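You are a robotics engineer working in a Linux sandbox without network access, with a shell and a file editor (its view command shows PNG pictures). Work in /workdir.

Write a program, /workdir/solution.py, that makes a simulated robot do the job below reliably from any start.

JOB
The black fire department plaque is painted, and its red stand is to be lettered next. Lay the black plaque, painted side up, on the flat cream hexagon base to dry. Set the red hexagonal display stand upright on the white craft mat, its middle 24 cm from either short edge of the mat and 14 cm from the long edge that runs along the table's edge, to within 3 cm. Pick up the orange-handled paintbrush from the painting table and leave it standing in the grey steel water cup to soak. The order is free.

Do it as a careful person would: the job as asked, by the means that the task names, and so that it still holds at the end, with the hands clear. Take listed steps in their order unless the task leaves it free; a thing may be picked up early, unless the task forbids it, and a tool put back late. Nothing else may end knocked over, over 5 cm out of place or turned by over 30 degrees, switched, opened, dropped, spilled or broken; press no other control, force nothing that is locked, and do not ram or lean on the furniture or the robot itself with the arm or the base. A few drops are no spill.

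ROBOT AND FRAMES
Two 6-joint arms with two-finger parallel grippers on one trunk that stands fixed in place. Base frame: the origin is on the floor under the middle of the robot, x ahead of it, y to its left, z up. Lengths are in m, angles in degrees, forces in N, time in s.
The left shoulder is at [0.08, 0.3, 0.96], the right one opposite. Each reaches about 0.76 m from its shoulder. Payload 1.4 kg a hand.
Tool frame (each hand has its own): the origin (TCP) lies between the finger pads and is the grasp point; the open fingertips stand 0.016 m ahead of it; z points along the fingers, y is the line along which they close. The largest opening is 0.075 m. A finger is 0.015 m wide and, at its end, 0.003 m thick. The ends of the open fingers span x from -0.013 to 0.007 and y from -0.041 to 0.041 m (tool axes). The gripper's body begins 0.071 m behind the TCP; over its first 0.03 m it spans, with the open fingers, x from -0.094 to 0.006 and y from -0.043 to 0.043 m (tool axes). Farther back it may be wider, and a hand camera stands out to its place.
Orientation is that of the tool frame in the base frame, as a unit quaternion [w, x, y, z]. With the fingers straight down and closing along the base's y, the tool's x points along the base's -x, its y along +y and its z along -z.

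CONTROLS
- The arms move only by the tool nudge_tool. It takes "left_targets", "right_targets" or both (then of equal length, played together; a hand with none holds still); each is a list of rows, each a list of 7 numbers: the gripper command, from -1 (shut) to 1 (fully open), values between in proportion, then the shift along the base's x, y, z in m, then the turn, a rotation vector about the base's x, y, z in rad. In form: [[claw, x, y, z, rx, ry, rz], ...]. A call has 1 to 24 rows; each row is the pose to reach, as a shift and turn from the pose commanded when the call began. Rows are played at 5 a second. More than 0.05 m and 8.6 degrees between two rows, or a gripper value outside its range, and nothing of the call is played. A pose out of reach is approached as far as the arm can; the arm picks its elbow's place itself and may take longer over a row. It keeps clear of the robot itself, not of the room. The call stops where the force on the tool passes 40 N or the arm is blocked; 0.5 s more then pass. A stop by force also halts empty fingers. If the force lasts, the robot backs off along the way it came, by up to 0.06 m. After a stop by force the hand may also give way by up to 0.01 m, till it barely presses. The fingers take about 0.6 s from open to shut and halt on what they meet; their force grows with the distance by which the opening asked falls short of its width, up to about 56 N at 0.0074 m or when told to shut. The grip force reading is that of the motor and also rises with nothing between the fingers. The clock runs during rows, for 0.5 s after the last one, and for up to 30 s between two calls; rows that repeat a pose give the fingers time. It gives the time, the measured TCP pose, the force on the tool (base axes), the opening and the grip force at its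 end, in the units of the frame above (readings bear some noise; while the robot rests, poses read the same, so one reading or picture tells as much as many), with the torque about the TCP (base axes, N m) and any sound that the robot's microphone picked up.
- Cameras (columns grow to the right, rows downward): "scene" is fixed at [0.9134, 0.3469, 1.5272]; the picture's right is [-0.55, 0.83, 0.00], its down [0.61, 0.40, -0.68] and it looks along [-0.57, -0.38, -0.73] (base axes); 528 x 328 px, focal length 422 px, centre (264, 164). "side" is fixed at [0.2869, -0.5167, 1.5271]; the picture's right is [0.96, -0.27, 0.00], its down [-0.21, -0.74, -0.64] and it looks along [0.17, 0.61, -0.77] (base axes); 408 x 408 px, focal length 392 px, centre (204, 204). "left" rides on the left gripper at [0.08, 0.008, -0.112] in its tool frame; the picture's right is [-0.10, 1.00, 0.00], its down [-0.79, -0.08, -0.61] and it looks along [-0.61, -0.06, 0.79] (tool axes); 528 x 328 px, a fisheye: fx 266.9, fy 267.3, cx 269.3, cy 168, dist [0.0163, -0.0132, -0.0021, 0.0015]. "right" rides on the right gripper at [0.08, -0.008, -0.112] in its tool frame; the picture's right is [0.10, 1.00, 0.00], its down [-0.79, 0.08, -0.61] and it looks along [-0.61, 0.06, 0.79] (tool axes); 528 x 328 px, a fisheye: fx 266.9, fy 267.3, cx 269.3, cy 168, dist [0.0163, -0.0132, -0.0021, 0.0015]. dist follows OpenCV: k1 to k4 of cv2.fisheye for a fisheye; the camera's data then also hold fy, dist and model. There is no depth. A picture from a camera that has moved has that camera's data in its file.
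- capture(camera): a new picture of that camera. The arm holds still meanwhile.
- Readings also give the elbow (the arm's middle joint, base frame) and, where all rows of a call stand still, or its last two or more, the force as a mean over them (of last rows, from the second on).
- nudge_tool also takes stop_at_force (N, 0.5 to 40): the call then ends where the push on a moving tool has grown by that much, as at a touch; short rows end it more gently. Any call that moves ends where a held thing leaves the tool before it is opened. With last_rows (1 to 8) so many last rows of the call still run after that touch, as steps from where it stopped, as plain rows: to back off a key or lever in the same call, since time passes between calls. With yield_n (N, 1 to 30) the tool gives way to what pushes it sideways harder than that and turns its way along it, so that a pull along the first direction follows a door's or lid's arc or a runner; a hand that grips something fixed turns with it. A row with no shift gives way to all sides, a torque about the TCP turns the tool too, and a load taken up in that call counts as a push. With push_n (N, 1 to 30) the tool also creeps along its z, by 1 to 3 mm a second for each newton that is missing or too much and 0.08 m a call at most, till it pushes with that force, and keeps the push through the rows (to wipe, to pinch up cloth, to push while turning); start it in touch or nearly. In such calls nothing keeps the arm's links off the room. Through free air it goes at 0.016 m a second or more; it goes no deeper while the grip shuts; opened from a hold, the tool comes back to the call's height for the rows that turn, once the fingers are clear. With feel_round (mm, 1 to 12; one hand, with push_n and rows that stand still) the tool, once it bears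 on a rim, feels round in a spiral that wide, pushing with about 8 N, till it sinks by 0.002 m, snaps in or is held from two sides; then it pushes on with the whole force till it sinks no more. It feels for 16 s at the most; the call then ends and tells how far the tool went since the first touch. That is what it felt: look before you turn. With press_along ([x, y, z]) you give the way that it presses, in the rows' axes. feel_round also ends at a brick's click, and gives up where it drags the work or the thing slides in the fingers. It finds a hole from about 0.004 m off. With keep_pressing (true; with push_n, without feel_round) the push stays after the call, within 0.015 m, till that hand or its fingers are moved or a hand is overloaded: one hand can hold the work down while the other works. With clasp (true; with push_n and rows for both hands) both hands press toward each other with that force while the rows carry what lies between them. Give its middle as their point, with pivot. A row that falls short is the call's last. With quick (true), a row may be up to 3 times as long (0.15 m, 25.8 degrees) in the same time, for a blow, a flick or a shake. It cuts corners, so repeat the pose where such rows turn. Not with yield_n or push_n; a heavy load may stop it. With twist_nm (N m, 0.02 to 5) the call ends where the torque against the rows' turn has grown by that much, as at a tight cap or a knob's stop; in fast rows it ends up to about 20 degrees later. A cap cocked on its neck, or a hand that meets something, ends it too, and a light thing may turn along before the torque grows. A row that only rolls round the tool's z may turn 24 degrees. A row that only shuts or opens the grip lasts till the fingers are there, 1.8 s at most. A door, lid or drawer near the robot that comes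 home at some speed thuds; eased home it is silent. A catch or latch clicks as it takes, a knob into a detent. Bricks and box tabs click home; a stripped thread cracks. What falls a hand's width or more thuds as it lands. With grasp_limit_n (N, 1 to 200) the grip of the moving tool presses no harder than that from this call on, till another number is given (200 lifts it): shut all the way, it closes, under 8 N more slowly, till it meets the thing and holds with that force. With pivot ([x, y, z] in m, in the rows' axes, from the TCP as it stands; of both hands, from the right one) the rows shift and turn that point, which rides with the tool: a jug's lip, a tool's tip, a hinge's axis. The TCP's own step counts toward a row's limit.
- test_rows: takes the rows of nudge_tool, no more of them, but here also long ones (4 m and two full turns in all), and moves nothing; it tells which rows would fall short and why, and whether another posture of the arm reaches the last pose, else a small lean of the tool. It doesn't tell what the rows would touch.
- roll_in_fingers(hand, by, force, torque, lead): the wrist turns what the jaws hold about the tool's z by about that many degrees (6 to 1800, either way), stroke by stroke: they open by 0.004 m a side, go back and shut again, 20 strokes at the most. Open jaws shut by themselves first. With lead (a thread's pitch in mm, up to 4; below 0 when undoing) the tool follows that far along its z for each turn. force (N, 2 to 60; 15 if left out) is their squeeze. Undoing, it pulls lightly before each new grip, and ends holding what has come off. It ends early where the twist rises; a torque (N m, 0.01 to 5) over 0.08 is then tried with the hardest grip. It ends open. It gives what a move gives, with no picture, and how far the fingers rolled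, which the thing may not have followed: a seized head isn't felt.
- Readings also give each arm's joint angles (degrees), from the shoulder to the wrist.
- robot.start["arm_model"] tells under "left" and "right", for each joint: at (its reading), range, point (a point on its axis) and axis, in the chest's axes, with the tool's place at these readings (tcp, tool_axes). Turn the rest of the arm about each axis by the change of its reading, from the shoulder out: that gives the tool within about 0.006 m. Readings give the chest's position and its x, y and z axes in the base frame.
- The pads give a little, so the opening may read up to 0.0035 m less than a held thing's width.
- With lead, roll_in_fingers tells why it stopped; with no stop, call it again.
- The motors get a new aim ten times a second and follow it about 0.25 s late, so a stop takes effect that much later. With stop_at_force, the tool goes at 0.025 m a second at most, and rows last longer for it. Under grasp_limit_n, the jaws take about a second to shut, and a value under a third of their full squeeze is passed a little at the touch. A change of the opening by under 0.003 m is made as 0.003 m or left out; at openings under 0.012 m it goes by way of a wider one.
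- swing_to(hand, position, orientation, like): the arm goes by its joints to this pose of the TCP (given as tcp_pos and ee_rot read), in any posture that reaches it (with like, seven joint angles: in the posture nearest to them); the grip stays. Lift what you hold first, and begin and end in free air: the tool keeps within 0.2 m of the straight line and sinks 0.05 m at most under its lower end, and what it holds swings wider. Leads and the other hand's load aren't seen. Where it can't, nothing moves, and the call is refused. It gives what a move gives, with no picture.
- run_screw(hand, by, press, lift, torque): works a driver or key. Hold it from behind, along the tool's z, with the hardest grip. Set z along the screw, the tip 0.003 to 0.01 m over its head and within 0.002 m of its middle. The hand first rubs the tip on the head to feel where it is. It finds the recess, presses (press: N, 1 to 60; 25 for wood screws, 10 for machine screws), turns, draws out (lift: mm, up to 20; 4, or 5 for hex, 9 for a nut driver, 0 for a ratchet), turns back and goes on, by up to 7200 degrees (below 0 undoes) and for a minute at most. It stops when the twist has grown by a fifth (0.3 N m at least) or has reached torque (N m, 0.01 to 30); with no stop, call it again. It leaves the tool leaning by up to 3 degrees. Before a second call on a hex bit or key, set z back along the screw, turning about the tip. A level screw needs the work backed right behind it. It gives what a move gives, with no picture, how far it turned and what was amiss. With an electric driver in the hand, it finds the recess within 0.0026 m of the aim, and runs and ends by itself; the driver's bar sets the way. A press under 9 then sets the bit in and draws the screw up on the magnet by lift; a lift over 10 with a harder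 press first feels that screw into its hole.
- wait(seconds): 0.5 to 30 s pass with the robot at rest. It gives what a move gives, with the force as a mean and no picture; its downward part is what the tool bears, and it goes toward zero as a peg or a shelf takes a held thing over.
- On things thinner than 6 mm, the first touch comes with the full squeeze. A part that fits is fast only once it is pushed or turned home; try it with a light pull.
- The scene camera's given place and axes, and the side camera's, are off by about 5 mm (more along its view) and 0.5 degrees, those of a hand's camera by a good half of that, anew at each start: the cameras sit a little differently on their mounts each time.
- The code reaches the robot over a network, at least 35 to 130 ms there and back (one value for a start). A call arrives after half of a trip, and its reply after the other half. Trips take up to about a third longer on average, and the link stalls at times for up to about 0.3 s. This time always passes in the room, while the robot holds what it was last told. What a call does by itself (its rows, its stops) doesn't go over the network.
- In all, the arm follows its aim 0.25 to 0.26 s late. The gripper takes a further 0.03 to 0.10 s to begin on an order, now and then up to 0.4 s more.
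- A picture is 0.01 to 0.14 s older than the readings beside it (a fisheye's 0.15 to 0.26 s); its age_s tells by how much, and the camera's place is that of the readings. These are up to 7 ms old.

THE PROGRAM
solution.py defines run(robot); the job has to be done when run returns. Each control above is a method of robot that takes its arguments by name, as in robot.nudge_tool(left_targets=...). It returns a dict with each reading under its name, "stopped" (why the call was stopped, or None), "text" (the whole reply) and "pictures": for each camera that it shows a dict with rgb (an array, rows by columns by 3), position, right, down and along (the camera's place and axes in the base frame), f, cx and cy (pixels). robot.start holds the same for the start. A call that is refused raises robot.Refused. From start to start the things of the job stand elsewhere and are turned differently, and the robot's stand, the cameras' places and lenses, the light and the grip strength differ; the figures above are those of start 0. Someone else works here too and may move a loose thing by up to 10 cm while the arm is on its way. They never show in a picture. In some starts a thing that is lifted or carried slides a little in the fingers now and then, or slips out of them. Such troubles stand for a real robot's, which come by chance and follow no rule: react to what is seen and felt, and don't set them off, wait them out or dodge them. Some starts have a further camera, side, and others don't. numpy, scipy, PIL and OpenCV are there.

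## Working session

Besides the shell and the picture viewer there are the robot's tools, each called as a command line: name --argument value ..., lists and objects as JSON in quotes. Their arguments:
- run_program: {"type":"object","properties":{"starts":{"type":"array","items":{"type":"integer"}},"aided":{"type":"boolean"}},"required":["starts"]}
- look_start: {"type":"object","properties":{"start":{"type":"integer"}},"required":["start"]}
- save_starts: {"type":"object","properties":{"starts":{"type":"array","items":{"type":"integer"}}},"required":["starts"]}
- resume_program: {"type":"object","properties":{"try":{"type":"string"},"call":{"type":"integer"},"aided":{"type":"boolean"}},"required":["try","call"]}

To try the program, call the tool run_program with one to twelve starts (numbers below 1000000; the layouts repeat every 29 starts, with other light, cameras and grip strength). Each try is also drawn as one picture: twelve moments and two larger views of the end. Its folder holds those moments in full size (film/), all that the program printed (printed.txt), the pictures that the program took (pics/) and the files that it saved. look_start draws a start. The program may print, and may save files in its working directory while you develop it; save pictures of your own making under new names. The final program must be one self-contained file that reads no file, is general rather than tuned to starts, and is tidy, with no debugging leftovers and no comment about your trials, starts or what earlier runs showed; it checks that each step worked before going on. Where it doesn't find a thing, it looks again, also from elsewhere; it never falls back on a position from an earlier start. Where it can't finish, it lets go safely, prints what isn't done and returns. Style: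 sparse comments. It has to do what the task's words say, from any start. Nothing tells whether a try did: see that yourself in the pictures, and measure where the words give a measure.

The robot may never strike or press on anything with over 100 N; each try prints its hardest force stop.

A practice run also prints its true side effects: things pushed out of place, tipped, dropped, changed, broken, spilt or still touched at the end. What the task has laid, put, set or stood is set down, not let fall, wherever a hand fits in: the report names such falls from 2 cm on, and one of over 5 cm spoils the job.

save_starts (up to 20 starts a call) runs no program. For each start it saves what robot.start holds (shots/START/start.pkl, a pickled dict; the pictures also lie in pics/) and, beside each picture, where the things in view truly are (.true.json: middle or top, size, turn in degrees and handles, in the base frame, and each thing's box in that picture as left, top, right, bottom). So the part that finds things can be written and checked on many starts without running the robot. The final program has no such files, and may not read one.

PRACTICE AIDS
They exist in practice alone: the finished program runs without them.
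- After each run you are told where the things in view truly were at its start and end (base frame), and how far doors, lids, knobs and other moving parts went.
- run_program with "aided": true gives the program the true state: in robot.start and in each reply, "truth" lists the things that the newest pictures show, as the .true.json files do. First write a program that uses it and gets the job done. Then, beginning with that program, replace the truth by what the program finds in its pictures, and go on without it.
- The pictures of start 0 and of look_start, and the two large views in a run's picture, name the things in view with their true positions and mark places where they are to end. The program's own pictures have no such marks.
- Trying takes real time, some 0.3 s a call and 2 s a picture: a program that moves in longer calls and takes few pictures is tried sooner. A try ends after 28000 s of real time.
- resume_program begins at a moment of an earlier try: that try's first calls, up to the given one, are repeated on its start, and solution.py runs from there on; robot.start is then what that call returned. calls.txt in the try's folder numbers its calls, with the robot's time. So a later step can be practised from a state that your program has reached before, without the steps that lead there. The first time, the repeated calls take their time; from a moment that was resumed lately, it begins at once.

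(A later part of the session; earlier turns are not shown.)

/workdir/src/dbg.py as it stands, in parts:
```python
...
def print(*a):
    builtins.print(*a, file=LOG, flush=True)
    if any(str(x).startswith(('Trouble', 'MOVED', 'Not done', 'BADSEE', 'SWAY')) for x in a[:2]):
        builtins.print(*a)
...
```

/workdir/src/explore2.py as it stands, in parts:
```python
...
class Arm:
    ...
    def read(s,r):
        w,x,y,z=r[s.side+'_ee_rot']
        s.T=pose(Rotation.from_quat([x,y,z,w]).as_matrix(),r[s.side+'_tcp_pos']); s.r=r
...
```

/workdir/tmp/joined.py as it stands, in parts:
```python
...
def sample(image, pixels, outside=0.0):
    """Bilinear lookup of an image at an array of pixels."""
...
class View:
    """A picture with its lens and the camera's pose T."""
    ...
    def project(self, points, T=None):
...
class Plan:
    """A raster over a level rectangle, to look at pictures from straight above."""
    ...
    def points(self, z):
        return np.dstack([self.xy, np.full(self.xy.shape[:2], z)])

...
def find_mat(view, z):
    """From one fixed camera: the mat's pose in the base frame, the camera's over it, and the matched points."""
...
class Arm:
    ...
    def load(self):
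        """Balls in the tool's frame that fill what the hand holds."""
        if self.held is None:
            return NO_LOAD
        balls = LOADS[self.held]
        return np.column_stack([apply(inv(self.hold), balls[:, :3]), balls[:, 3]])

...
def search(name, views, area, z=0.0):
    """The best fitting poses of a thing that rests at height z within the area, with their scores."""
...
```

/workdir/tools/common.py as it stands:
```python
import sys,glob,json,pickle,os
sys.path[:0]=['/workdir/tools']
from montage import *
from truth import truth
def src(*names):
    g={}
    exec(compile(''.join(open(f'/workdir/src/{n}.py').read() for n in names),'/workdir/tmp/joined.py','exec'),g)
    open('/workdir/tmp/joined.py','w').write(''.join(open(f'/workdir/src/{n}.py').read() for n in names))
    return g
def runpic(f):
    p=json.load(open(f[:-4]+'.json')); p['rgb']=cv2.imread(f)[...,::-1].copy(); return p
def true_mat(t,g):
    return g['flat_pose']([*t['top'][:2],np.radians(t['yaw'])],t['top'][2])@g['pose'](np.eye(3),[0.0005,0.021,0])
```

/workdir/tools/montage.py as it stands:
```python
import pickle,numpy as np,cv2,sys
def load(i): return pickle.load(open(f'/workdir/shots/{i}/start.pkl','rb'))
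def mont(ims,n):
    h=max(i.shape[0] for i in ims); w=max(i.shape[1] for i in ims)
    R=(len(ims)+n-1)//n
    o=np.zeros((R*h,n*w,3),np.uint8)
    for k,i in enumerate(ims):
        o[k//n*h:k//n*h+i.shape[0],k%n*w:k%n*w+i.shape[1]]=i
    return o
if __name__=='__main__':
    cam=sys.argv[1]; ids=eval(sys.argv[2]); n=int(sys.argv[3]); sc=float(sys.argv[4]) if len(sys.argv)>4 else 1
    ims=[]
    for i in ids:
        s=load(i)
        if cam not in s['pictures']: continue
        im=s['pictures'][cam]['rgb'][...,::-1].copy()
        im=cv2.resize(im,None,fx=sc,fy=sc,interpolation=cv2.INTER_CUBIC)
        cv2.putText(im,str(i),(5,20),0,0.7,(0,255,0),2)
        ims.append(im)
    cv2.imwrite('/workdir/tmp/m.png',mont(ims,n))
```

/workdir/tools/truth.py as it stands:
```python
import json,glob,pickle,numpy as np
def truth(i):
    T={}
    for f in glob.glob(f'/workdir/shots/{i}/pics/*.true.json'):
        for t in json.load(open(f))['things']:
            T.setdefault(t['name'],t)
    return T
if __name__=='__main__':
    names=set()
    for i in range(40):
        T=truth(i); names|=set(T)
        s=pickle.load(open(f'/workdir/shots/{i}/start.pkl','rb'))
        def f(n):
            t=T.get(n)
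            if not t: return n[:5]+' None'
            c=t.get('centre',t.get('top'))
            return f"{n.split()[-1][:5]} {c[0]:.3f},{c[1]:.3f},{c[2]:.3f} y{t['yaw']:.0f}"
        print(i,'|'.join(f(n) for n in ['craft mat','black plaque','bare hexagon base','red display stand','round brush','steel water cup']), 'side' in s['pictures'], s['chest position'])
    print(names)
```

```bash
cd /workdir && ls runs | tr '\n' ' '; echo; grep -n -i -B6 -A28 'left the tool\|leaves the tool' runs/016_start2/log.txt | cut -c1-230 | head -70; echo ------; grep -n -A40 'injected drop of the stand' runs/016_start1/log.txt | cut -c1-200
```

```text
003_start0 004_start0 005_start0 006_start0 007_start0 007_start1 007_start2 007_start3 008_start3 008_start4 008_start5 009_start6 009_start8 010_start10 010_start11 010_start12 010_start13 010_start7 010_start9 011_start12 012_start14 012_start15 012_start16 012_start17 012_start18 012_start19 013_start20 013_start21 013_start22 013_start23 013_start24 013_start25 013_start26 013_start27 013_start28 014_start28 015_start22 016_start0 016_start1 016_start2 016_start3 016_start4 016_start5 
287-        marks [38.1 19.8 21.3 35.5 19.2 13.3]
288-[326 401s] at goal [-1.4 -1.  -2.7 -0.4 -0.2  0.2]
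289-[327 401s] look#152 l placed 114/203 innov [-0.1  0.8  1.7  0.3 -0.2 -0.2] res [ 0.1  0.4  1.5  0.3 -0.2 -0.2]
290-[327 401s] spot stand v152/1 0.35 (true 0.35 other 0.10) err [-0.1 -2.  -0.   0.7]  
291-        marks [31.5 18.3 18.2 31.2 17.1 16.8]
292-[328 404s] opening 30.4
293:[329 406s] send l 5 [-3.1  0.5 -5.4 -0.2  0.9 -0.3] [-0.1, 0.6, -2.4] stopped in row 5 (left hand): the held thing left the tool; the commanded pose is now the measured one {}
294:Trouble: the left arm was stopped: stopped in row 5 (left hand): the held thing left the tool; the commanded pose is now the measured one
295-[332 410s] send l 2 [ 7.5 -0.2 12.   0.3 -1.8 -0.2] [1.1, -1.8, 6.2] None {}
296-[333 411s] send l 3 [17.9  2.2 24.   1.1 -4.9  0.2] [-1.9, 0.6, 8.5] None {}
297-[333 411s] down 5.2 8.4 24.9 lag 24.0 24.0
298-[334 412s] send l 5 [18.   5.6 21.6  2.1 -5.   0.4] [-4.4, 1.1, 8.0] None {}
299-[334 412s] down 6.3 7.1 25.0 lag 21.6 24.0
300-[335 414s] send l 4 [16.5  2.5  9.3  1.3 -3.7  0.6] [4.2, -0.8, 3.2] None {}
301-[335 414s] down 6.6 -0.2 25.5 lag 9.3 24.0
302-[336 415s] send l 3 [19.2 -5.2 14.2 -1.5 -4.7  0.2] [2.0, -1.3, 5.3] None {}
303-[336 415s] down 2.2 2.1 25.4 lag 14.2 24.0
304-[337 416s] send l 3 [18.3 -4.7 16.3 -1.3 -5.   0.1] [-2.3, 1.5, 4.3] None {}
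305-[337 416s] down 2.7 1.4 25.6 lag 16.3 24.0
306-[338 417s] send l 3 [21.6 -4.5 20.6 -0.9 -5.9  0.3] [-1.7, -0.4, 6.6] None {}
307-Trouble: the left arm was stopped: it fell short
308-[341 421s] send l 2 [ 6.2 -0.2 10.4  0.3 -1.6  0. ] [-4.3, -0.2, 12.2] None {}
309-[342 422s] send l 3 [10.9  0.9 21.7  1.8 -2.8 -0.2] [-5.0, -0.8, 17.6] None {}
310-[342 422s] down 2.3 3.7 23.8 lag 21.7 21.7
311-[343 423s] send l 3 [22.4  1.  26.6  2.7 -5.5 -0.4] [-5.4, -1.1, 19.1] None {}
312-Trouble: the left arm was stopped: it fell short
313-[345 426s] send l 2 [ 2.3  0.3  6.1  0.  -0.6  0. ] [-4.4, -2.3, 22.4] None {}
314-[346 428s] send l 3 [10.8  3.3 -0.7  0.4 -1.4  0.3] [-1.3, -2.4, 17.5] None {}
315-[346 428s] down 3.9 7.7 5.3 lag -0.7 6.1
316-[347 429s] send l 3 [13.4  6.3  2.7  0.8 -1.9  0.4] [0.5, 0.2, 19.2] None {}
317-[347 429s] down 4.4 6.6 5.1 lag 2.7 6.1
318-[348 430s] send l 3 [22.3  5.5  0.4  0.4 -3.8  0.7] [1.6, 0.2, 17.5] None {}
319-[348 430s] down 4.0 4.3 -8.5 lag 0.4 6.1
320-[349 431s] send l 2 [22.5  5.4  4.3  0.4 -3.9  0.7] [-0.5, 0.9, 19.8] None {}
321-[349 431s] down 4.2 4.3 -8.6 lag 4.3 6.1
322-[350 432s] send l 2 [22.9  5.1  7.8  0.3 -4.1  0.7] [-3.3, 0.8, 21.8] None {}
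------
248:Trouble: injected drop of the stand at 13/41 126 mm left, tool [-72.9  76.1  85.2]
249-[242 297s] send l 3 [ -4.9   1.2 -15.9   0.2   2.2   0.1] [-0.5, 0.3, -3.7] None {}
250-[244 300s] send l 3 [ 7.2 -5.  16.7 -0.6 -2.1 -0.8] [3.4, -0.8, 4.3] None {}
251-[245 302s] send l 4 [16.4 -6.6 31.5 -1.2 -4.6 -0.8] [-5.2, -0.5, 5.0] None {}
252-Trouble: the left arm was stopped: it fell short
253-[248 306s] send l 3 [ -6.2   1.5 -26.2   0.5   1.9   0.1] [-0.2, 0.2, -0.9] None {}
254-[248 306s] travel l [-102.2  130.3   77.4] cost 1.92
255-[251 312s] send l 3 [13.3  1.9 25.7  0.3 -3.9  1. ] [-5.3, 0.2, 11.4] None {}
256-[251 312s] down -0.4 9.8 25.2 lag 25.7 25.7
257-[252 314s] send l 4 [20.6  2.5 25.7  0.2 -5.8  0.9] [1.3, -0.6, 10.3] None {}
258-Trouble: the left arm was stopped: it fell short
259-[255 317s] send l 3 [ 9.5 -1.5 19.2 -0.3 -2.1 -0.1] [-5.4, 0.2, 13.4] None {}
260-[255 317s] down 0.7 7.7 21.7 lag 19.2 19.2
261-[256 319s] send l 3 [19.1 -2.3 19.  -0.6 -4.5 -0.2] [-2.4, 0.2, 11.5] None {}
262-[256 319s] down 0.6 7.4 21.6 lag 19.0 19.2
263-[257 320s] send l 3 [23.3 -3.  21.2 -0.8 -5.6 -0.3] [-1.0, 0.4, 12.3] None {}
264-Trouble: the left arm was stopped: it fell short
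265-[259 322s] send l 3 [-19.2   2.  -34.6   0.6   5.4   0.1] [0.9, 0.7, 0.2] stopped in row 1 (left hand): the force on the tool passed its limit at 106 N (the readings are from after the stop); the 
266-Trouble: the left arm was stopped: stopped in row 1 (left hand): the force on the tool passed its limit at 106 N (the readings are from after the stop); the commanded pose is now the measured one
267-[261 326s] send l 6 [ -8.4   0.8 -15.8   0.2   2.2   0. ] [0.6, -0.7, -2.0] None {}
268-[262 328s] send l 6 [ -5.5   1.8 -14.3  -0.3   2.1  -0.6] [0.5, 0.8, -1.4] None {}
269-MOVED stand during stand 263 [ 0. 16. -1.  0.  0.]
270-      truth: stand now [-102.5  149.    -9.    37.     0. ] was [-102.5  133.    -8.    37.     0. ]
271-[263 328s] look#104 l placed 297/428 innov [-0.2  0.   0.1  0.  -0.3  0.1] res [-0.1 -0.1  0.2  0.  -0.2  0.1]
272-[265 328s] spot stand v106/3 0.37 (true 0.37 other 0.00) err [ 0.5  0.  -0.  -0.8]  
273-        marks [31.7 10.2 12.3 27.1 14.1 11.5]
274-[265 328s] way up stand 317.5
275-[265 328s] PLAN stand 0.61 left lean 40 A to [  0.  -24.5   0. ]
276-[267 330s] look#107 l placed 126/203 innov [ 1.7 -1.4  0.4  0.1  0.  -0.2] res [ 1.5 -1.4  0.3  0.1  0.  -0.2]
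277-[267 330s] spot stand v107/1 0.32 (true 0.32 other 0.08) err [-0.3  1.8 -0.  -1.5]  
278-        marks [41.1 20.1 22.5 40.3 22.3 13.9]
279-[269 332s] look#108 l placed 141/226 innov [ 0.9 -1.   0.9  0.1  0.  -0.2] res [ 0.8 -0.9  0.8  0.   0.  -0.2]
280-[269 332s] spot stand v108/1 0.35 (true 0.35 other 0.00) err [-1.   0.9 -0.   0.2]  
281-        marks [38.7 19.6 20.  34.6 23.1 16.6]
282-[272 336s] at goal [-0.1 -1.4 -4.4 -0.6  0.1 -0.1]
283-[273 336s] look#109 l placed 122/206 innov [-0.8 -0.6  0.   0.2 -0.1 -0.1] res [-0.5 -0.5  0.1  0.1 -0.1 -0.1]
284-[273 336s] spot stand v109/1 0.30 (true 0.30 other 0.07) err [ 0.6  0.9 -0.  -0.2]  
285-        marks [36.5 25.1 21.3 31.8 22.  17.5]
286-[274 339s] opening 30.6
287-[275 341s] send l 6 [ -9.4   1.2 -19.6   0.3   3.   -0.5] [4.0, -0.3, -2.5] None {}
288-[275 341s] opening 30.6
```

```bash
cd /workdir && grep -h 'Trouble' runs/009*/log.txt runs/010*/log.txt runs/012*/log.txt runs/013*/log.txt | cut -c1-260 | sed -E 's/[0-9.]+/N/g' | sort | uniq -c | sort -rn; cat runs/016_start1/printed.txt | cut -c1-200 | head -40
```

```text
      8 Trouble: the plaque is not where it was
      4 Trouble: the left arm was stopped: stopped in row N (left hand): the held thing left the tool; the commanded pose is now the measured one
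      2 Trouble: the brush is not where it was
      1 Trouble: the stand is not where it was
      1 Trouble: the right arm was stopped: stopped in row N (right hand): the force on the tool passed its limit at N N (the readings are from after the stop); the commanded pose is now the measured one
      1 Trouble: the right arm was stopped: it fell short
Trouble: injected drop of the plaque at 28/41 41 mm left, tool [66.7 65.8 73.9]
Trouble: injected drop of the plaque at 15/41 42 mm left, tool [60.2 45.8 69.5]
Trouble: the brush is not where it was
Trouble: the brush is not where it was
Trouble: the brush is not where it was
Trouble: the brush is not where it was
Trouble: the brush is not where it was
Trouble: injected drop of the stand at 13/41 126 mm left, tool [-72.9  76.1  85.2]
Trouble: the left arm was stopped: it fell short
Trouble: the left arm was stopped: it fell short
Trouble: the left arm was stopped: it fell short
Trouble: the left arm was stopped: stopped in row 1 (left hand): the force on the tool passed its limit at 106 N (the readings are from after the stop); the commanded pose is now the measured one
MOVED stand during stand 263 [ 0. 16. -1.  0.  0.]
Trouble: the brush is not where it was
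Trouble: the brush is not where it was
Trouble: the brush is not where it was
Trouble: the brush is not where it was
Trouble: injected drop of the brush at 19/41 25 mm left, tool [151.6  -5.8  67.1]
Not done: standing the brush in the cup
```

```bash
cd /workdir && ls runs/014_start28 runs/015_start22; cat runs/014_start28/printed.txt | cut -c1-700 | head -40; grep -n -B3 -A12 'fell short' runs/013_start28/log.txt | cut -c1-250; grep -h ' down ' runs/0{09,10,12,13}*/log.txt | awk '{print $NF}' | sort -n | awk '{a[NR]=$1} END {print a[1], a[int(NR/2)], a[int(NR*0.9)], a[int(NR*0.99)], a[NR], NR}'
```

```text
runs/014_start28:
calls.txt
film
film.png
printed.txt
solution.py

runs/015_start22:
calls.txt
film
film.png
pics
printed.txt
solution.py
['stopped', 'text', 'time_s', 'left_tcp_pos', 'left_ee_rot', 'left_contact_force', 'left_wrist_torque', 'left_opening', 'left_gripper_force', 'left_joint angles', 'left_elbow', 'right_tcp_pos', 'right_ee_rot', 'right_contact_force', 'right_wrist_torque', 'right_opening', 'right_gripper_force', 'right_joint angles', 'right_elbow', "right joints allow a turn about the tool's z of", 'chest position', 'chest axes', 'pictures', 'arm_model'] time_s: 135.9
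left_tcp_pos: [0.2923, 0.2972, 0.9985]
left_ee_rot: [-0.035, -0.008, 0.999, -0.026]
left_contact_force: [2.8, -1.0, 0.8]
left_wrist_torque: [0.03, -0.05, 0.07]
left_opening: 0.075
left_gripper_force: 0.1
left_joint angles: [-1.3, 4.6, 0.0, 96.5, 83.0, 87.1, -0.5]
left_elbow: [0.101, 0.301, 1.223]
right_tcp_pos: [0.5807, -0.0403, 0.7875]
right_ee_rot: [0.193, -0.363, 0.909, 0.066]
right_contact_force: [-4.4, -2.1, 7.1]
right_wrist_torque: [-0.14, -0.02, 0.0]
right_opening: 0.0358
right_gripper_force: 0.0
right_joint angles: [26.1, 75.3, 0.0, 28.9, 53.1, 84.2, -16.3]
right_elbow: [0.3068, -0.179, 1.027]
right joints allow a turn about the tool's z of: [130.0, -100.0]
chest position: [-0.0001, -0.0002, 0.9599]
chest axes: [[1.0, 0.0, 0.0002], [0.0, 1.0, 0.0], [-0.0002, 0.0, 1.0]]
singular 13.735984398464302 links [ 45.5 264.  252.3  74. ] [[-148.0, 173.0], [-88.0, 118.00000000000001], [2.0, 175.0], [-88.0, 88.0], [2.0, 178.0], [-118.00000000000001, 118.00000000000001]]
start [580.7 -40.3 787.5] joints [ 26.1  75.3  28.9  53.1  84.2 -16.3] ik-j [-0.  -0.3  0.6 -0.4  0.   0. ] fk-read [-0.4  0.2 -0.8 -0.1  0.2  0. ] [-4.4, -2.1, 7.1] None
wait [580.6 -40.2 787.6] joints [ 26.1  75.2  28.9  53.1  84.2 -16.3] ik-j [-0.  -0.3  0.6 -0.4  0.   0. ] fk-read [-0.   0.2  0.1 -0.   0.1  0. ] [-4.2, -1.7, 6.3] None
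wait [580.6 -40.2 787.6] joints [ 26.1  75.2  28.9  53.1  84.2 -16.3] ik-j [-0.  -0.3  0.6 -0.4  0.   0. ] fk-read [-0.   0.2  0.1 -0.   0.1  0. ] [-3.6, -1.6, 6.3] None
wait [580.6 -40.2 787.6] joints [ 26.1  75.2  28.9  53.1  84.2 -16.3] ik-j [-0.  -0.3  0.6 -0.4  0.   0. ] fk-read [-0.   0.2  0.1 -0.   0.1  0. ] [-3.3, -1.5, 5.5] None
up [581.1 -40.3 788. ] joints [ 26.1  75.3  28.7  53.1  84.2 -16.3] ik-j [-0.1 -0.5  0.9 -0.5 -0.1 -0. ] fk-read [-0.   0.6 -0.2 -0.1  0.   0. ] [-10.9, -5.0, 4.5] None
up [584.  -38.7 789.2] joints [ 26.1  75.7  27.7  53.1  84.2 -16.3] ik-j [-0.  -0.1  0.3 -0.2 -0.  -0. ] fk-read [-0.3  0.3  0.  -0.1  0.   0. ] [5.3, 2.7, 3.9] None
up [585.7 -37.8 790.7] joints [ 26.1  75.7  27.5  52.8  84.2 -16.3] ik-j [-0.  -0.2  0.3 -0.2  0.   0.1] fk-read [-0.1  0.3 -0.1 -0.   0.   0.1] [-11.6, -5.1, 1.2] None
up [581.2 -40.3 781.2] joints [ 26.   76.2  28.2  52.9  84.2 -16.3] ik-j [0. 0. 0. 0. 0. 0.] fk-read [ 0.5 -0.3  0.6  0.  -0.1 -0. ] [10.2, 5.3, 0.7] stopped in row 1 (right hand): the force on the tool passed its limit at 40 N (the readings are from after the stop); the commanded pose is now the measured one
up [584.9 -38.8 791.9] joints [ 26.   75.4  27.7  53.1  84.2 -16.3] ik-j [ 0.   0.1 -0.1  0.1  0.1 -0. ] fk-read [ 0.1 -0.2  0.3  0.1  0.  -0. ] [4.7, 3.0, -1.3] None
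up [583.1 -39.7 795.4] joints [ 26.   75.   27.8  53.8  84.2 -16.3] ik-j [ 0.  -0.  -0.1  0.   0.1 -0.1] fk-read [-0.1 -0.2 -0.5  0.   0.1 -0.1] [-4.7, -2.1, -1.3] None
wait [583.1 -39.7 795.5] joints [ 26.   75.   27.7  53.8  84.2 -16.3] ik-j [ 0.  -0.   0.   0.1  0.1 -0.1] fk-read [ 0.3 -0.  -0.   0.1 -0.  -0.1] [-3.8, -2.5, -1.2] None
wait [583.2 -39.6 795.6] joints [ 26.   75.   27.7  53.8  84.2 -16.3] ik-j [ 0.   0.1 -0.3  0.2  0.1 -0.1] fk-read [ 0.2 -0.1 -0.1  0.1 -0.  -0.1] [-3.6, -2.1, -1.3] None
wait [583.3 -39.6 795.8] joints [ 26.   75.   27.7  53.8  84.2 -16.3] ik-j [ 0.  -0.2  0.4 -0.2  0.1 -0. ] fk-read [ 0.1 -0.1 -0.3  0.   0.1 -0.1] [-3.8, -1.7, -0.8] None
wait [583.4 -39.6 795.9] joints [ 26.   75.   27.7  53.8  84.2 -16.3] ik-j [ 0.  -0.1  0.2 -0.1  0.1 -0.1] fk-read [ 0.  -0.1 -0.4  0.   0.1 -0.1] [-3.9, -2.5, -2.3] None
wait [583.5 -39.5 796. ] joints [ 26.   75.   27.7  53.8  84.2 -16.3] ik-j [ 0.  -0.  -0.1  0.   0.1 -0. ] fk-read [-0.1 -0.2 -0.5  0.   0.1 -0.1] [-2.8, -1.3, -1.2] None
wait [583.6 -39.4 796.1] joints [ 26.   75.   27.7  53.8  84.2 -16.3] ik-j [ 0.   0.1 -0.3  0.2  0.1 -0. ] fk-read [-0.2 -0.3 -0.6  0.   0.1 -0.1] [-3.7, -1.7, 0.0] None
wait [583.7 -39.4 796.3] joints [ 26.   75.   27.6  53.8  84.2 -16.3] ik-j [ 0.   0.2 -0.5  0.3  0.1 -0. ] fk-read [ 0.1 -0.1 -0.3  0.1 -0.  -0.1] [-3.3, -1.6, -0.6] None
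wait [583.7 -39.4 796.4] joints [ 26.   75.   27.6  53.8  84.2 -16.3] ik-j [ 0.  -0.3  0.5 -0.3 -0.1 -0.1] fk-read [ 0.1 -0.1 -0.4 -0.1  0.1 -0.1] [-3.9, -0.8, -0.9] None
in [570.3 -44.  792. ] joints [ 26.2  69.2  39.8  48.5  84.3 -16.3] ik-j [-0.   0.1 -0.2  0.2 -0.1  0. ] fk-read [ 0.3 -0.1  0.2 -0.  -0.1  0. ] [14.2, 7.1, -1.5] None
0 6.0 10.1 18.1 18.1 719
```

```bash
cd /workdir && tail -n +41 runs/014_start28/printed.txt | cut -c1-500 | head; grep -n -B6 -A12 'Trouble' runs/013_start28/log.txt | cut -c1-250 | head -60; grep -l 'fell short' runs/0{09,10,12,13}*/log.txt; cat runs/015_start22/printed.txt | cut -c1-400 | head -20
```

```text
in [564.6 -48.4 798.7] joints [ 26.1  64.4  47.9  44.4  84.2 -16.3] ik-j [-0.  -0.1  0.2 -0.1  0.1  0.1] fk-read [-0.1  0.6  0.2  0.   0.   0.2] [12.6, 6.0, -0.9] None
in [556.9 -51.2 797.4] joints [ 26.1  61.4  54.   41.1  84.3 -16.2] ik-j [ 0.   0.1 -0.1  0.2 -0.1 -0.1] fk-read [ 0.6 -0.3  0.5 -0.  -0.2 -0.1] [12.5, 6.0, -0.6] None
in [547.9 -55.6 799.1] joints [ 26.1  58.1  60.   38.4  84.3 -16.2] ik-j [ 0.1  0.  -0.   0.   0.  -0. ] fk-read [ 0.3 -0.5  0.4  0.  -0.  -0.1] [11.3, 5.2, -0.8] None
23-[31 55s] look#13 l placed 194/252 innov [-2.   3.1 -1.1  0.4  0.2  0.3] res [-0.9  0.9 -0.1  0.2  0.1  0.1]
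24-[31 55s] spot plaque v13/1 0.52 (true 0.52 other 0.23) err [ 0.9 -2.9 -0.  -0.3]  
25-MOVED plaque during plaque 33 [ 0. 58. -2.  0.  0.]
26-      truth: plaque now [ 70.9 -52.8 219.    2.    0. ] was [  70.9 -110.8  221.     2.     0. ]
27-[33 57s] look#14 l placed 174/238 innov [-1.6  1.8 -0.1  0.3  0.2  0. ] res [-1.1  1.   0.3  0.2  0.1 -0. ]
28-[33 57s] spot plaque v14/1 0.47 (true 0.47 other 0.23) err [-0.3 -2.3 -0.   1.5]  
29:Trouble: the plaque is not where it was
30-[36 63s] look#15 l placed 309/426 innov [ 1.  -2.3 -0.1  0.   0.1 -0.5] res [ 0.6 -1.2 -0.4  0.1  0.1 -0.3]
31-[37 63s] spot plaque v16/2 0.47 (true 0.47 other 0.28) err [-0.5  0.  -0.   0.2]  
32-[37 63s] way up plaque 349.9
33-[39 66s] look#17 l placed 314/449 innov [ 0.3 -1.2  2.1 -0.2  0.1 -0.2] res [ 0.3 -0.7  1.3 -0.1  0.1 -0.1]
34-[40 66s] spot base v18/2 0.36 (true 0.36 other 0.13) err [ 1.2 -1.  -0.   1. ]  
35-[40 66s] way up base None
36-[40 66s] PLAN plaque 0.8 left lean 30 A to [ 49.5 117.3  14. ]
37-[42 71s] look#19 l placed 258/364 innov [-2.1  1.2  0.6  0.4  0.1  0.2] res [-1.1  0.5  0.4  0.2  0.   0.1]
38-[42 71s] spot plaque v19/1 0.49 (true 0.49 other 0.23) err [ 0.2 -2.5 -0.   0.2]  
39-[44 73s] look#20 l placed 253/359 innov [-1.   0.7  0.   0.2  0.   0.1] res [-0.6  0.5  0.1  0.1  0.   0. ]
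40-[44 73s] spot plaque v20/1 0.49 (true 0.49 other 0.24) err [-0.1 -2.  -0.   0.2]  
41-[46 75s] down 3.2 0.5 11.5 lag 5.3 6.0
--
101-[94 140s] look#35 r placed 288/390 innov [-3.6 -9.2  1.9  0.1 -0.1  0.2] res [-3.1 -8.9  2.   0.  -0.1  0.2]
102-[95 141s] spot brush v35/1 0.44 (true 0.44 other 0.36) err [ 0.4 -1.8  0.5  0.6]  
103-        marks [ 68.2 -68.2]
104-[96 144s] send r 3 [ 3.7  2.2 21.7  0.6 -1.5 -0.1] [0.0, -0.2, 6.0] None {}
105-[96 144s] opening 6.8
106-[97 146s] send r 5 [-1.5 -2.3  0.8 -0.3 -0.2 -0.3] [-7.5, -4.1, -0.8] stopped in row 5 (right hand): the force on the tool passed its limit at 40 N (the readings are from after the stop); the commanded pose is now the measured one {}
107:Trouble: the right arm was stopped: stopped in row 5 (right hand): the force on the tool passed its limit at 40 N (the readings are from after the stop); the commanded pose is now the measured one
108-[103 155s] send r 6 [ 8.5  5.  10.5  0.6 -2.3  0.5] [8.2, 4.5, 2.5] None {}
109-      truth: brush now [142.3 -18.2 -92.    4.    0. ] was [147.3 -13.2 -92.    4.    0. ]
110-SWAY [104 155s] [-0.2 -4.7  3.1  0.7 -0.3  0.4]
111-[104 155s] look#36 r placed 241/568 innov [-0.2 -4.3  3.7  0.8 -0.3  0.4] res [-0.2 -4.7  3.1  0.7 -0.3  0.4]
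112-[106 157s] look#37 r placed 446/571 innov [-1.2  1.8 -0.8  0.3  0.   0.3] res [-0.7  0.7 -0.5  0.2  0.   0.2]
113-[107 157s] spot brush v38/2 0.43 (true 0.43 other 0.31) err [ 0.7 -4.7  0.5  0. ]  
114-        marks [ 51.7 -51.2]
115-[107 157s] way up brush None
116-[109 160s] look#39 r placed 292/373 innov [-0.4  1.5 -0.3  0.4  0.2  0.2] res [-0.3  0.5 -0.4  0.3  0.1  0.2]
117-[110 160s] spot cup v40/2 0.45 (true 0.45 other 0.32) err [-2.5 -1.9 -0.   0. ]  
118-[110 160s] way up cup None
119-[110 160s] PLAN brush 0.59 right lean 20 B to [286.9 -44.5  84.8]
runs/013_start22/log.txt
right hand would fall short: row 2, 3, 4, 5 (row 2: the arm would meet the other arm; short by 0.011 m and 0.0 degrees; no clear posture reaches the last pose from here; it does with the tool turned by [-3.0, 4.0, -14.0] degrees about the base axes)
None [] time_s: 257.6
left_tcp_pos: [0.4381, -0.0323, 1.0184]
left_ee_rot: [0.311, 0.33, 0.882, -0.129]
left_contact_force: [-2.9, 4.0, -1.9]
left_wrist_torque: [-0.02, 0.02, 0.05]
left_opening: 0.0358
left_gripper_force: 0.1
left_joint angles: [40.9, 25.9, 0.0, 70.0, 44.8, 88.6, 0.3]
left_elbow: [0.1622, 0 ... 0.2, -2.2]
right_wrist_torque: [0.02, -0.08, 0.02]
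right_opening: 0.0365
right_gripper_force: 0.0
right_joint angles: [23.3, 39.3, 0.0, 84.4, 6.8, 149.8, 37.4]
right_elbow: [0.2321, -0.2258, 1.1639]
right hand out of reach, approached as far as the arm can: row 2 (row 2: the arm would meet the other arm; short by 0.011 m and 0.0 degrees)
right joints allow a turn about the tool's z of: [80.0, 0.0]
chest position: [-0.0, 0.0, 0.9599]
chest axes: [[1.0, 0.0, 0.0], [0.0, 1.0, 0.0], [0.0, 0.0, 1.0]]
['stopped', 'text', 'time_s', 'left_tcp_pos', 'left_ee_rot', 'left_contact_force', 'left_wrist_torque', 'left_opening', 'left_gripper_force', 'left_joint angles', 'left_elbow', 'right_tcp_pos', 'right_ee_rot', 'right_contact_force', 'right_wrist_torque', 'right_opening', 'right_gripper_force', 'right_joint angles', 'right_elbow', 'right hand out of reach, approached as far as the arm can', "right 
```

```bash
cd /workdir && cat > tools/downs.py <<'E'
import sys,re,glob
import numpy as np
rows=[]
for pat in sys.argv[1:]:
  for d in sorted(glob.glob(f'/workdir/runs/{pat}*')):
    try: L=open(d+'/log.txt').read().split('\n')
    except FileNotFoundError: continue
    cur=[];name=None
    for l in L:
        m=re.search(r'PLAN (\w+)',l)
        if m: name=m[1]
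        m=re.search(r' down (\S+) (\S+) (\S+) lag (\S+) (\S+)',l)
        if m: cur.append([float(x) for x in m.groups()])
        elif 'at goal' in l or 'Trouble' in l:
            if cur: rows.append((d.split('/')[-1],name,np.array(cur)))
            cur=[]
for d,n,c in rows:
    if c[0,4]>9 or len(c)>7 or abs(c[-1,2])>6: print(d,n,'free',c[0,4],' '.join(f'{z:.0f}/{l:.0f}' for z,l in c[:,2:4]))
print(len(rows))
E
python tools/downs.py 009 010 012 013
```

```text
009_start6 brush free 10.1 11/9 2/8 0/11 -5/9 -8/10 -9/14 -9/17
010_start12 brush free 8.8 13/9 6/7 1/7 -1/9 -5/10 -5/13 -6/16
010_start7 brush free 10.6 9/4 2/2 -0/4 -4/4 -6/6 -6/10 -6/14 -7/17
010_start9 brush free 10.7 12/11 0/1 -0/5 -1/8 -1/12 -1/16
012_start14 brush free 10.2 13/10 8/10 2/9 -1/10 -5/10 -6/13 -6/17
012_start15 brush free 9.4 11/9 4/7 2/9 -2/9 -7/8 -9/10 -14/9 -19/8
012_start16 brush free 9.9 8/2 8/8 4/12 -1/11 -1/15
012_start17 brush free 8.5 8/6 6/9 -0/7 -3/9 -8/7 -9/10 -9/14
012_start18 brush free 10.3 12/10 7/11 3/6 -1/6 -6/5 -7/8 -7/12 -7/16
012_start19 brush free 9.2 11/8 6/8 0/9 -2/10 -2/14
013_start22 brush free 7.7 6/5 -0/8 -5/7 -8/8 -9/11 -10/14
013_start24 brush free 12.1 8/8 6/11 -1/9 -2/12 -2/15 -3/19
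013_start25 brush free 10.3 11/10 6/10 1/10 1/13 0/17
013_start26 brush free 9.7 12/10 6/9 -3/3 -4/6 -5/9 -5/13 -5/17
013_start27 brush free 9.1 12/9 7/6 -0/4 -1/7 -1/11 -2/14
013_start28 brush free 12.8 2/8 -0/11 -1/14 -2/17 -2/21
013_start28 brush free 15.9 12/3 10/6 15/17 12/19 11/22 4/19 -0/18 -1/22
013_start28 brush free 18.1 18/17 17/12 7/6 14/15 11/6 7/7 7/14 3/8 2/11 3/16 -0/17 -2/19 -2/23
143
```

```bash
cd /workdir && cat > tools/marks.py <<'E'
import sys,re,glob
for pat in sys.argv[1:]:
  for d in sorted(glob.glob(f'/workdir/runs/{pat}*')):
    try: L=open(d+'/log.txt').read().split('\n')
    except FileNotFoundError: continue
    out=[]
    for a,b in zip(L,L[1:]):
        m=re.search(r'spot brush v(\d+)/(\d+)',a); k=re.search(r'marks \[ *(\S+)',b)
        if m and k: out.append(f'{float(k[1]):.0f}'+('*' if m[2]!='1' else ''))
        if 'PLAN brush' in a and out and out[-1]!='|': out.append('|')
        if 'brush is not where' in a: out.append('X')
    print(d.split('/')[-1],' '.join(out))
E
python tools/marks.py 009 010 012 013 016
```

```text
009_start6 43* 76* | 55 59 39 |
009_start8 36* 26* | 30 18 22 |
010_start10 46* 65* | 60 58 49 |
010_start11 66* 62* | 29 55 55 | 37 48 50 |
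010_start12 22* 32* | 44 52 43 | 44 48 53 |
010_start13 42* 26* | 45 47 54 |
010_start7 43* 60* | 55 54 68 |
010_start9 39* 26* | 42 46 47 |
012_start14 30* 51* | 46 55 63 | 52 55 74 |
012_start15 19* 40* | 13 16 6 |
012_start16 18* 43* | 48 58 60 | 51 50 54 |
012_start17 48* 74* | 41 36 38 |
012_start18 40* 19* | 30 37 45 |
012_start19 42* 49* | 44 56 68 |
013_start20 33* 47* | 20 6 -7 X 38* | 16 1 2 | 45 36 72 |
013_start21 -10* 24* 15* | 17 38 42 |
013_start22 11* -17* | 20 X 28* | 40 43 55 | 42 45 54 |
013_start23 27* 45* | 54 48 63 | 50 49 74 |
013_start24 33* 37* | 56 58 59 |
013_start25 62* 61* | 48 30 18 | 37 51 57 |
013_start26 -9* 10* 28* | 35 45 27 | 48 56 68 |
013_start27 8* 29* | 49 54 60 |
013_start28 47* 34* | 50 53 68 52* | 22 54 68 |
016_start0 32* 70* | 61 54 58 | 6* 24* | 16* | 16* | 14* | 12* 24* | 13* | 9* | 8* | 12* | 7*
016_start1 34* 69* | 20 2 -7 X 63* | 16 4 -12 X 62* | 8 18 -16 X 64* | 13 9 -15 X 63* | 4 17 -15 X 63* 64* | 18 -7 X 62* | 6 -2 -8 X 62* | 7 3 -8 X 61* | 15 -1 -9 X 65* | 8 -3 -0 | 36* 40*
016_start2 55* 59* | 30 21 26 | 42* 24* | 26 30 23 |
016_start3 35* 38* | 68 61 61 | 34* | 23 31 13 |
016_start4 6* 14* | 35 58 64 | 35* 41* | 42* | 45* | 44* | 47* 44* | 47* | 44* | 44* | 46* | 49*
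016_start5 58* 43* | 39 27 21 | 50* | 36 28 21 |
```

```bash
cd /workdir && cat tools/layouts.py | head -40; python - <<'E'
import json,glob,numpy as np,collections
D=collections.defaultdict(list)
for i in range(29):
    T={}
    for f in glob.glob(f'shots/{i}/**/*.true.json',recursive=True):
        j=json.load(open(f)); j=j['things'] if isinstance(j,dict) and 'things' in j else j
        for t in j: T[t['name']]=t
    m=T.get('craft mat')
    if not m: continue
    a=np.radians(m['yaw']); R=np.array([[np.cos(a),np.sin(a)],[-np.sin(a),np.cos(a)]])
    for n,t in T.items():
        c=t.get('centre') or t.get('top')
        if c: D[n].append([*(R@(np.array(c[:2])-m['top'][:2])-[0.0005,0.021]),c[2]-m['top'][2],*t.get('size',[0,0,0])])
for n,v in D.items():
    v=np.array(v)*1e3; print(f'{n:28s}',len(v),'min',v[:,:3].min(0).round(),'max',v[:,:3].max(0).round(),'size',v[0,3:].round())
E
```

```text
import sys; sys.path[:0]=['/workdir/tools']
from common import *
G=src('kin','cam','mat'); globals().update({k:v for k,v in G.items() if not k.startswith('__')})
NAMES = {'plaque': 'black plaque', 'base': 'bare hexagon base', 'stand': 'red display stand', 'brush': 'round brush', 'cup': 'steel water cup'}
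for i in range(29):
    T=truth(i); m=T['craft mat']; M=true_mat(m,G)
    s=f"{i:2d} mat {m['top'][0]:.2f} {m['top'][1]:.2f} {m['yaw']:4.0f} |"
    for k,n in NAMES.items():
        if n in T:
            p=apply(inv(M),[T[n]['centre']])[0]*1e3
            s+=f" {k[:3]} {p[0]:4.0f} {p[1]:4.0f} {(T[n]['yaw']-m['yaw']+180)%360-180:4.0f} |"
    print(s, 'side' in load(i)['pictures'])
T=truth(0); M=true_mat(T['craft mat'],G)
for n,t in T.items():
    c=t.get('centre') or t.get('top'); print(n, np.round(apply(inv(M),[c])[0]*1e3), np.round(np.array(t.get('size',[0]))*1e3))
black plaque                 29 min [ -27. -124.    2.] max [86. 19.  2.] size [61. 74.  4.]
bare hexagon base            29 min [26. 44.  7.] max [135. 128.   7.] size [84. 73. 14.]
red display stand            29 min [-119.  127.   37.] max [-67. 136.  37.] size [102.  89.  75.]
craft mat                    29 min [ -0. -21.   0.] max [ -0. -21.   0.] size [170. 190.]
round brush                  29 min [  94. -111.    4.] max [194.  50.   4.] size [180.   9.   9.]
steel water cup              29 min [ 189. -125.   43.] max [460.   7.  45.] size [82. 82. 90.]
crumpled paper towel         29 min [-206.  104.   10.] max [-206.  105.   10.] size [0. 0. 0.]
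paint palette                24 min [-150.   -5.    5.] max [-150.   -5.    5.] size [115. 115.  11.]
nozzle cap                   15 min [ 41. 227. 129.] max [ 41. 228. 129.] size [29. 28. 50.]
bottle cap                   29 min [-34. 185.  62.] max [282. 263. 106.] size [18. 18. 25.]
monkey bust                  28 min [-142.  243.   44.] max [-141.  244.   44.] size [65. 71. 92.]
used paper towel             29 min [-220.  182.   10.] max [-218.  183.   10.] size [0. 0. 0.]
water squeeze bottle         9 min [ 41. 227.  57.] max [ 41. 228.  57.] size [ 54.  53. 119.]
thinner bottle               27 min [-34. 262.  32.] max [-34. 263.  32.] size [32. 32. 68.]
black bottle cap             27 min [-179.  230.    4.] max [-177.  231.    4.] size [21. 21. 12.]
tape scrap                   20 min [ 292. -144.    0.] max [ 293. -143.    0.] size [0. 0. 0.]
pot lid                      1 min [294.  16.  58.] max [294.  16.  58.] size [47. 46. 11.]
gesso pot                    1 min [294.  16.  29.] max [294.  16.  29.] size [45. 45. 62.]
rinse cup                    1 min [240.  39.  24.] max [240.  39.  24.] size [47. 45. 49.]
brush cleaner bottle         1 min [282. 185.  54.] max [282. 185.  54.] size [ 50.  49. 112.]
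rescue worker figure         14 min [-217.  275.   30.] max [-216.  276.   30.] size [41. 41. 64.]
explorer figure              23 min [-89. 271.  29.] max [-88. 272.  29.] size [45. 45. 62.]
yellow paint bottle          2 min [ 67. 195.  28.] max [ 67. 195.  28.] size [25. 25. 61.]
```

View /workdir/runs/016_start0/film.png

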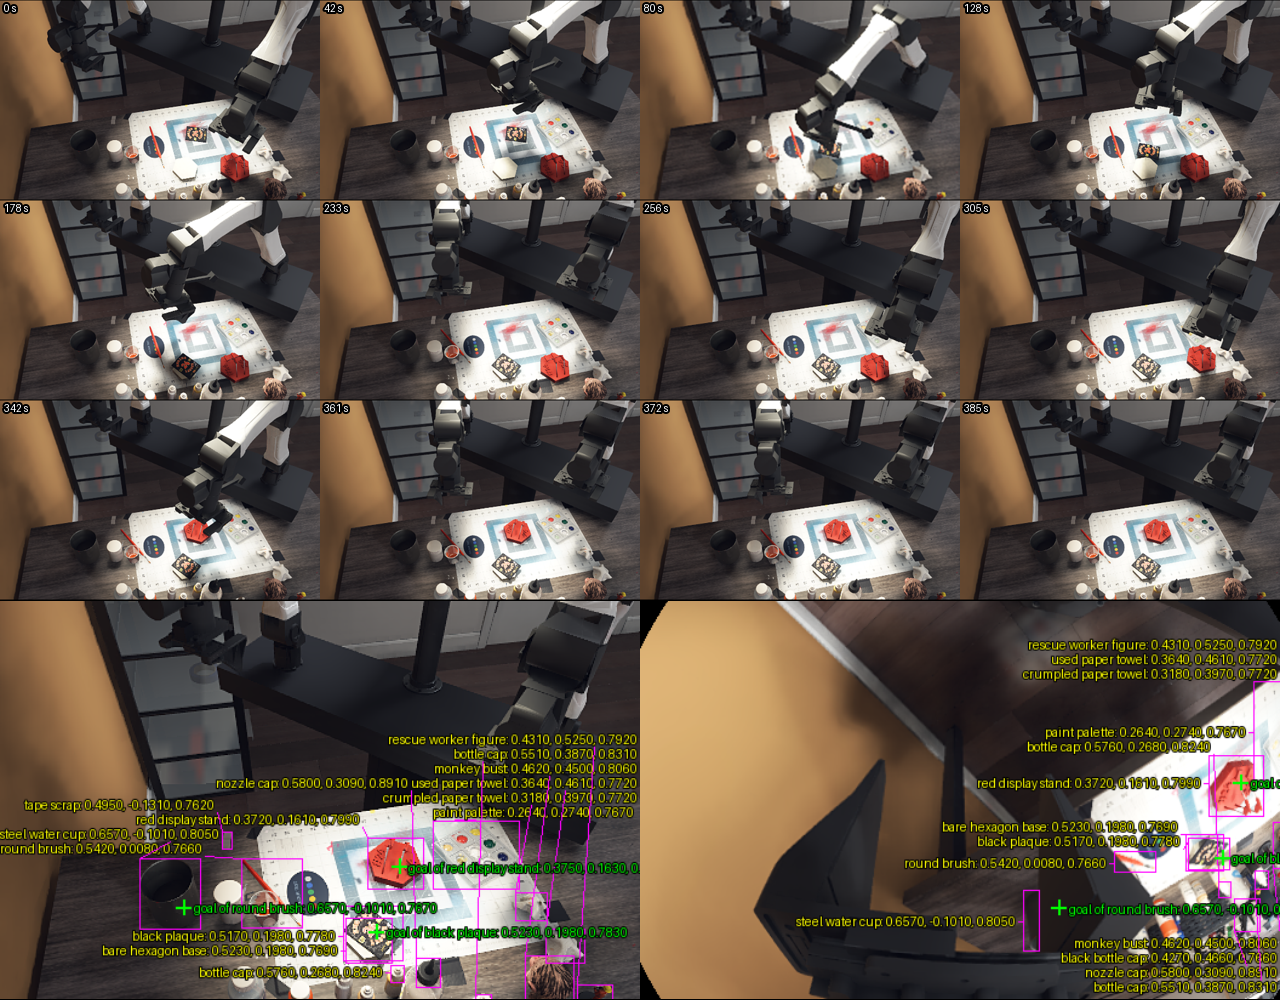

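```bash
cd /workdir && cat tools/common.py && cat > tools/clutter.py <<'E'
import sys; sys.path[:0]=['/workdir/tools']
from common import *
G=src('kin','cam','mat'); globals().update({k:v for k,v in G.items() if not k.startswith('__')})
tiles=[]
for i in [0,3,7,11,14,17,20,23,25,28]:
    T=truth(i); M=true_mat(T['craft mat'],G); v=View(load(i)['pictures']['scene'])
    mat,v.T,_=find_mat(v,0.76)
    plan=Plan((0.12,-0.15),(0.42,0.2),0.0012)
    im=sample(v.rgb,v.project(plan.points(0.055)))
    im=(255*(im/255)**0.7).astype(np.uint8).copy()
    px=lambda x,y:(int((x-0.12)/0.0012),int((y+0.15)/0.0012))
    cv2.polylines(im,[np.array([px(0.21,0.2),px(0.21,0.008),px(0.265,0.008),px(0.265,-0.014),px(0.42,-0.014)])],False,(0,255,0))
    tiles.append(im[::-1])
Image=__import__('PIL.Image').Image
Image.fromarray(np.vstack([np.hstack(tiles[:5]),np.hstack(tiles[5:])])).save('tmp/m.png')
E
python tools/clutter.py
```

```text
import sys,glob,json,pickle,os
sys.path[:0]=['/workdir/tools']
from montage import *
from truth import truth
def src(*names):
    g={}
    exec(compile(''.join(open(f'/workdir/src/{n}.py').read() for n in names),'/workdir/tmp/joined.py','exec'),g)
    open('/workdir/tmp/joined.py','w').write(''.join(open(f'/workdir/src/{n}.py').read() for n in names))
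    return g
def runpic(f):
    p=json.load(open(f[:-4]+'.json')); p['rgb']=cv2.imread(f)[...,::-1].copy(); return p
def true_mat(t,g):
    return g['flat_pose']([*t['top'][:2],np.radians(t['yaw'])],t['top'][2])@g['pose'](np.eye(3),[0.0005,0.021,0])
```

View /workdir/tmp/m.png

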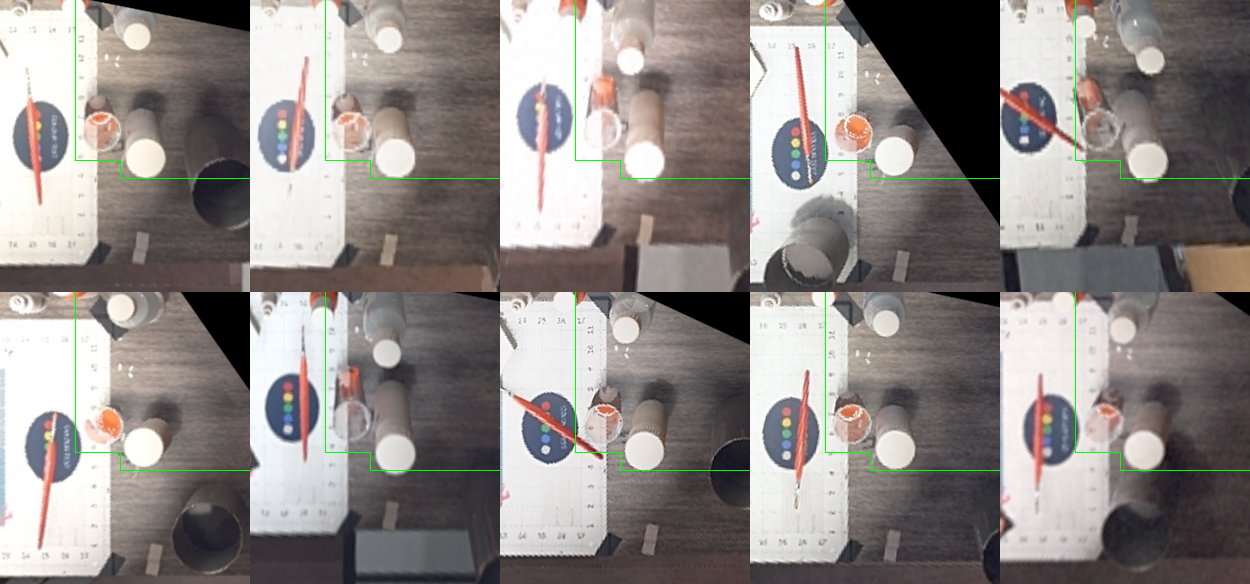

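```bash
cd /workdir && cp -r src old/src_v016 && cat > solution.py <<'E'
import numpy as np
def run(robot):
    def show(tag, r):
        print(tag, np.round(np.array(r['left_tcp_pos'])*1e3,1), r['stopped'], [l for l in r['text'].split('\n') if 'reach' in l or 'commanded' in l and not r['stopped']])
        return np.array(r['left_tcp_pos'])
    def move(d, n=5, **k):
        return robot.nudge_tool(left_targets=[[1,*[float(x) for x in np.array(d)*min(1,(i+1)/n)],0,0,0] for i in range(n+2)], **k)
    def cycle(tag):
        a=show(tag+' up', move([0,0,0.04])); b=show(tag+' down', move([0,0,-0.04])); print('   mean', np.round((a+b)/2*1e3-[0,0,20],1))
    show('start', robot.start)
    move([0,0,0.08]); cycle('ref')
    r=move([0,0,0.06], 12, stop_at_force=0.5); show('stop', r)
    for k in range(2): r=robot.wait(seconds=1); show('wait', r)
    cycle('after stop')
    r=robot.wait(seconds=0.5); show('before swing', r)
    r=robot.swing_to(hand='left', position=r['left_tcp_pos'], orientation=r['left_ee_rot']); show('swing', r); print(r['text'][:200])
    cycle('after swing')
    r=move([0.40,0.1,0.1], 16); show('far', r)
    for k in range(2): r=robot.wait(seconds=1); show('wait', r)
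    r=move([-0.2,0,0], 10); show('back 200', r)
    cycle('after far')
E
```

```text
(no output)
```

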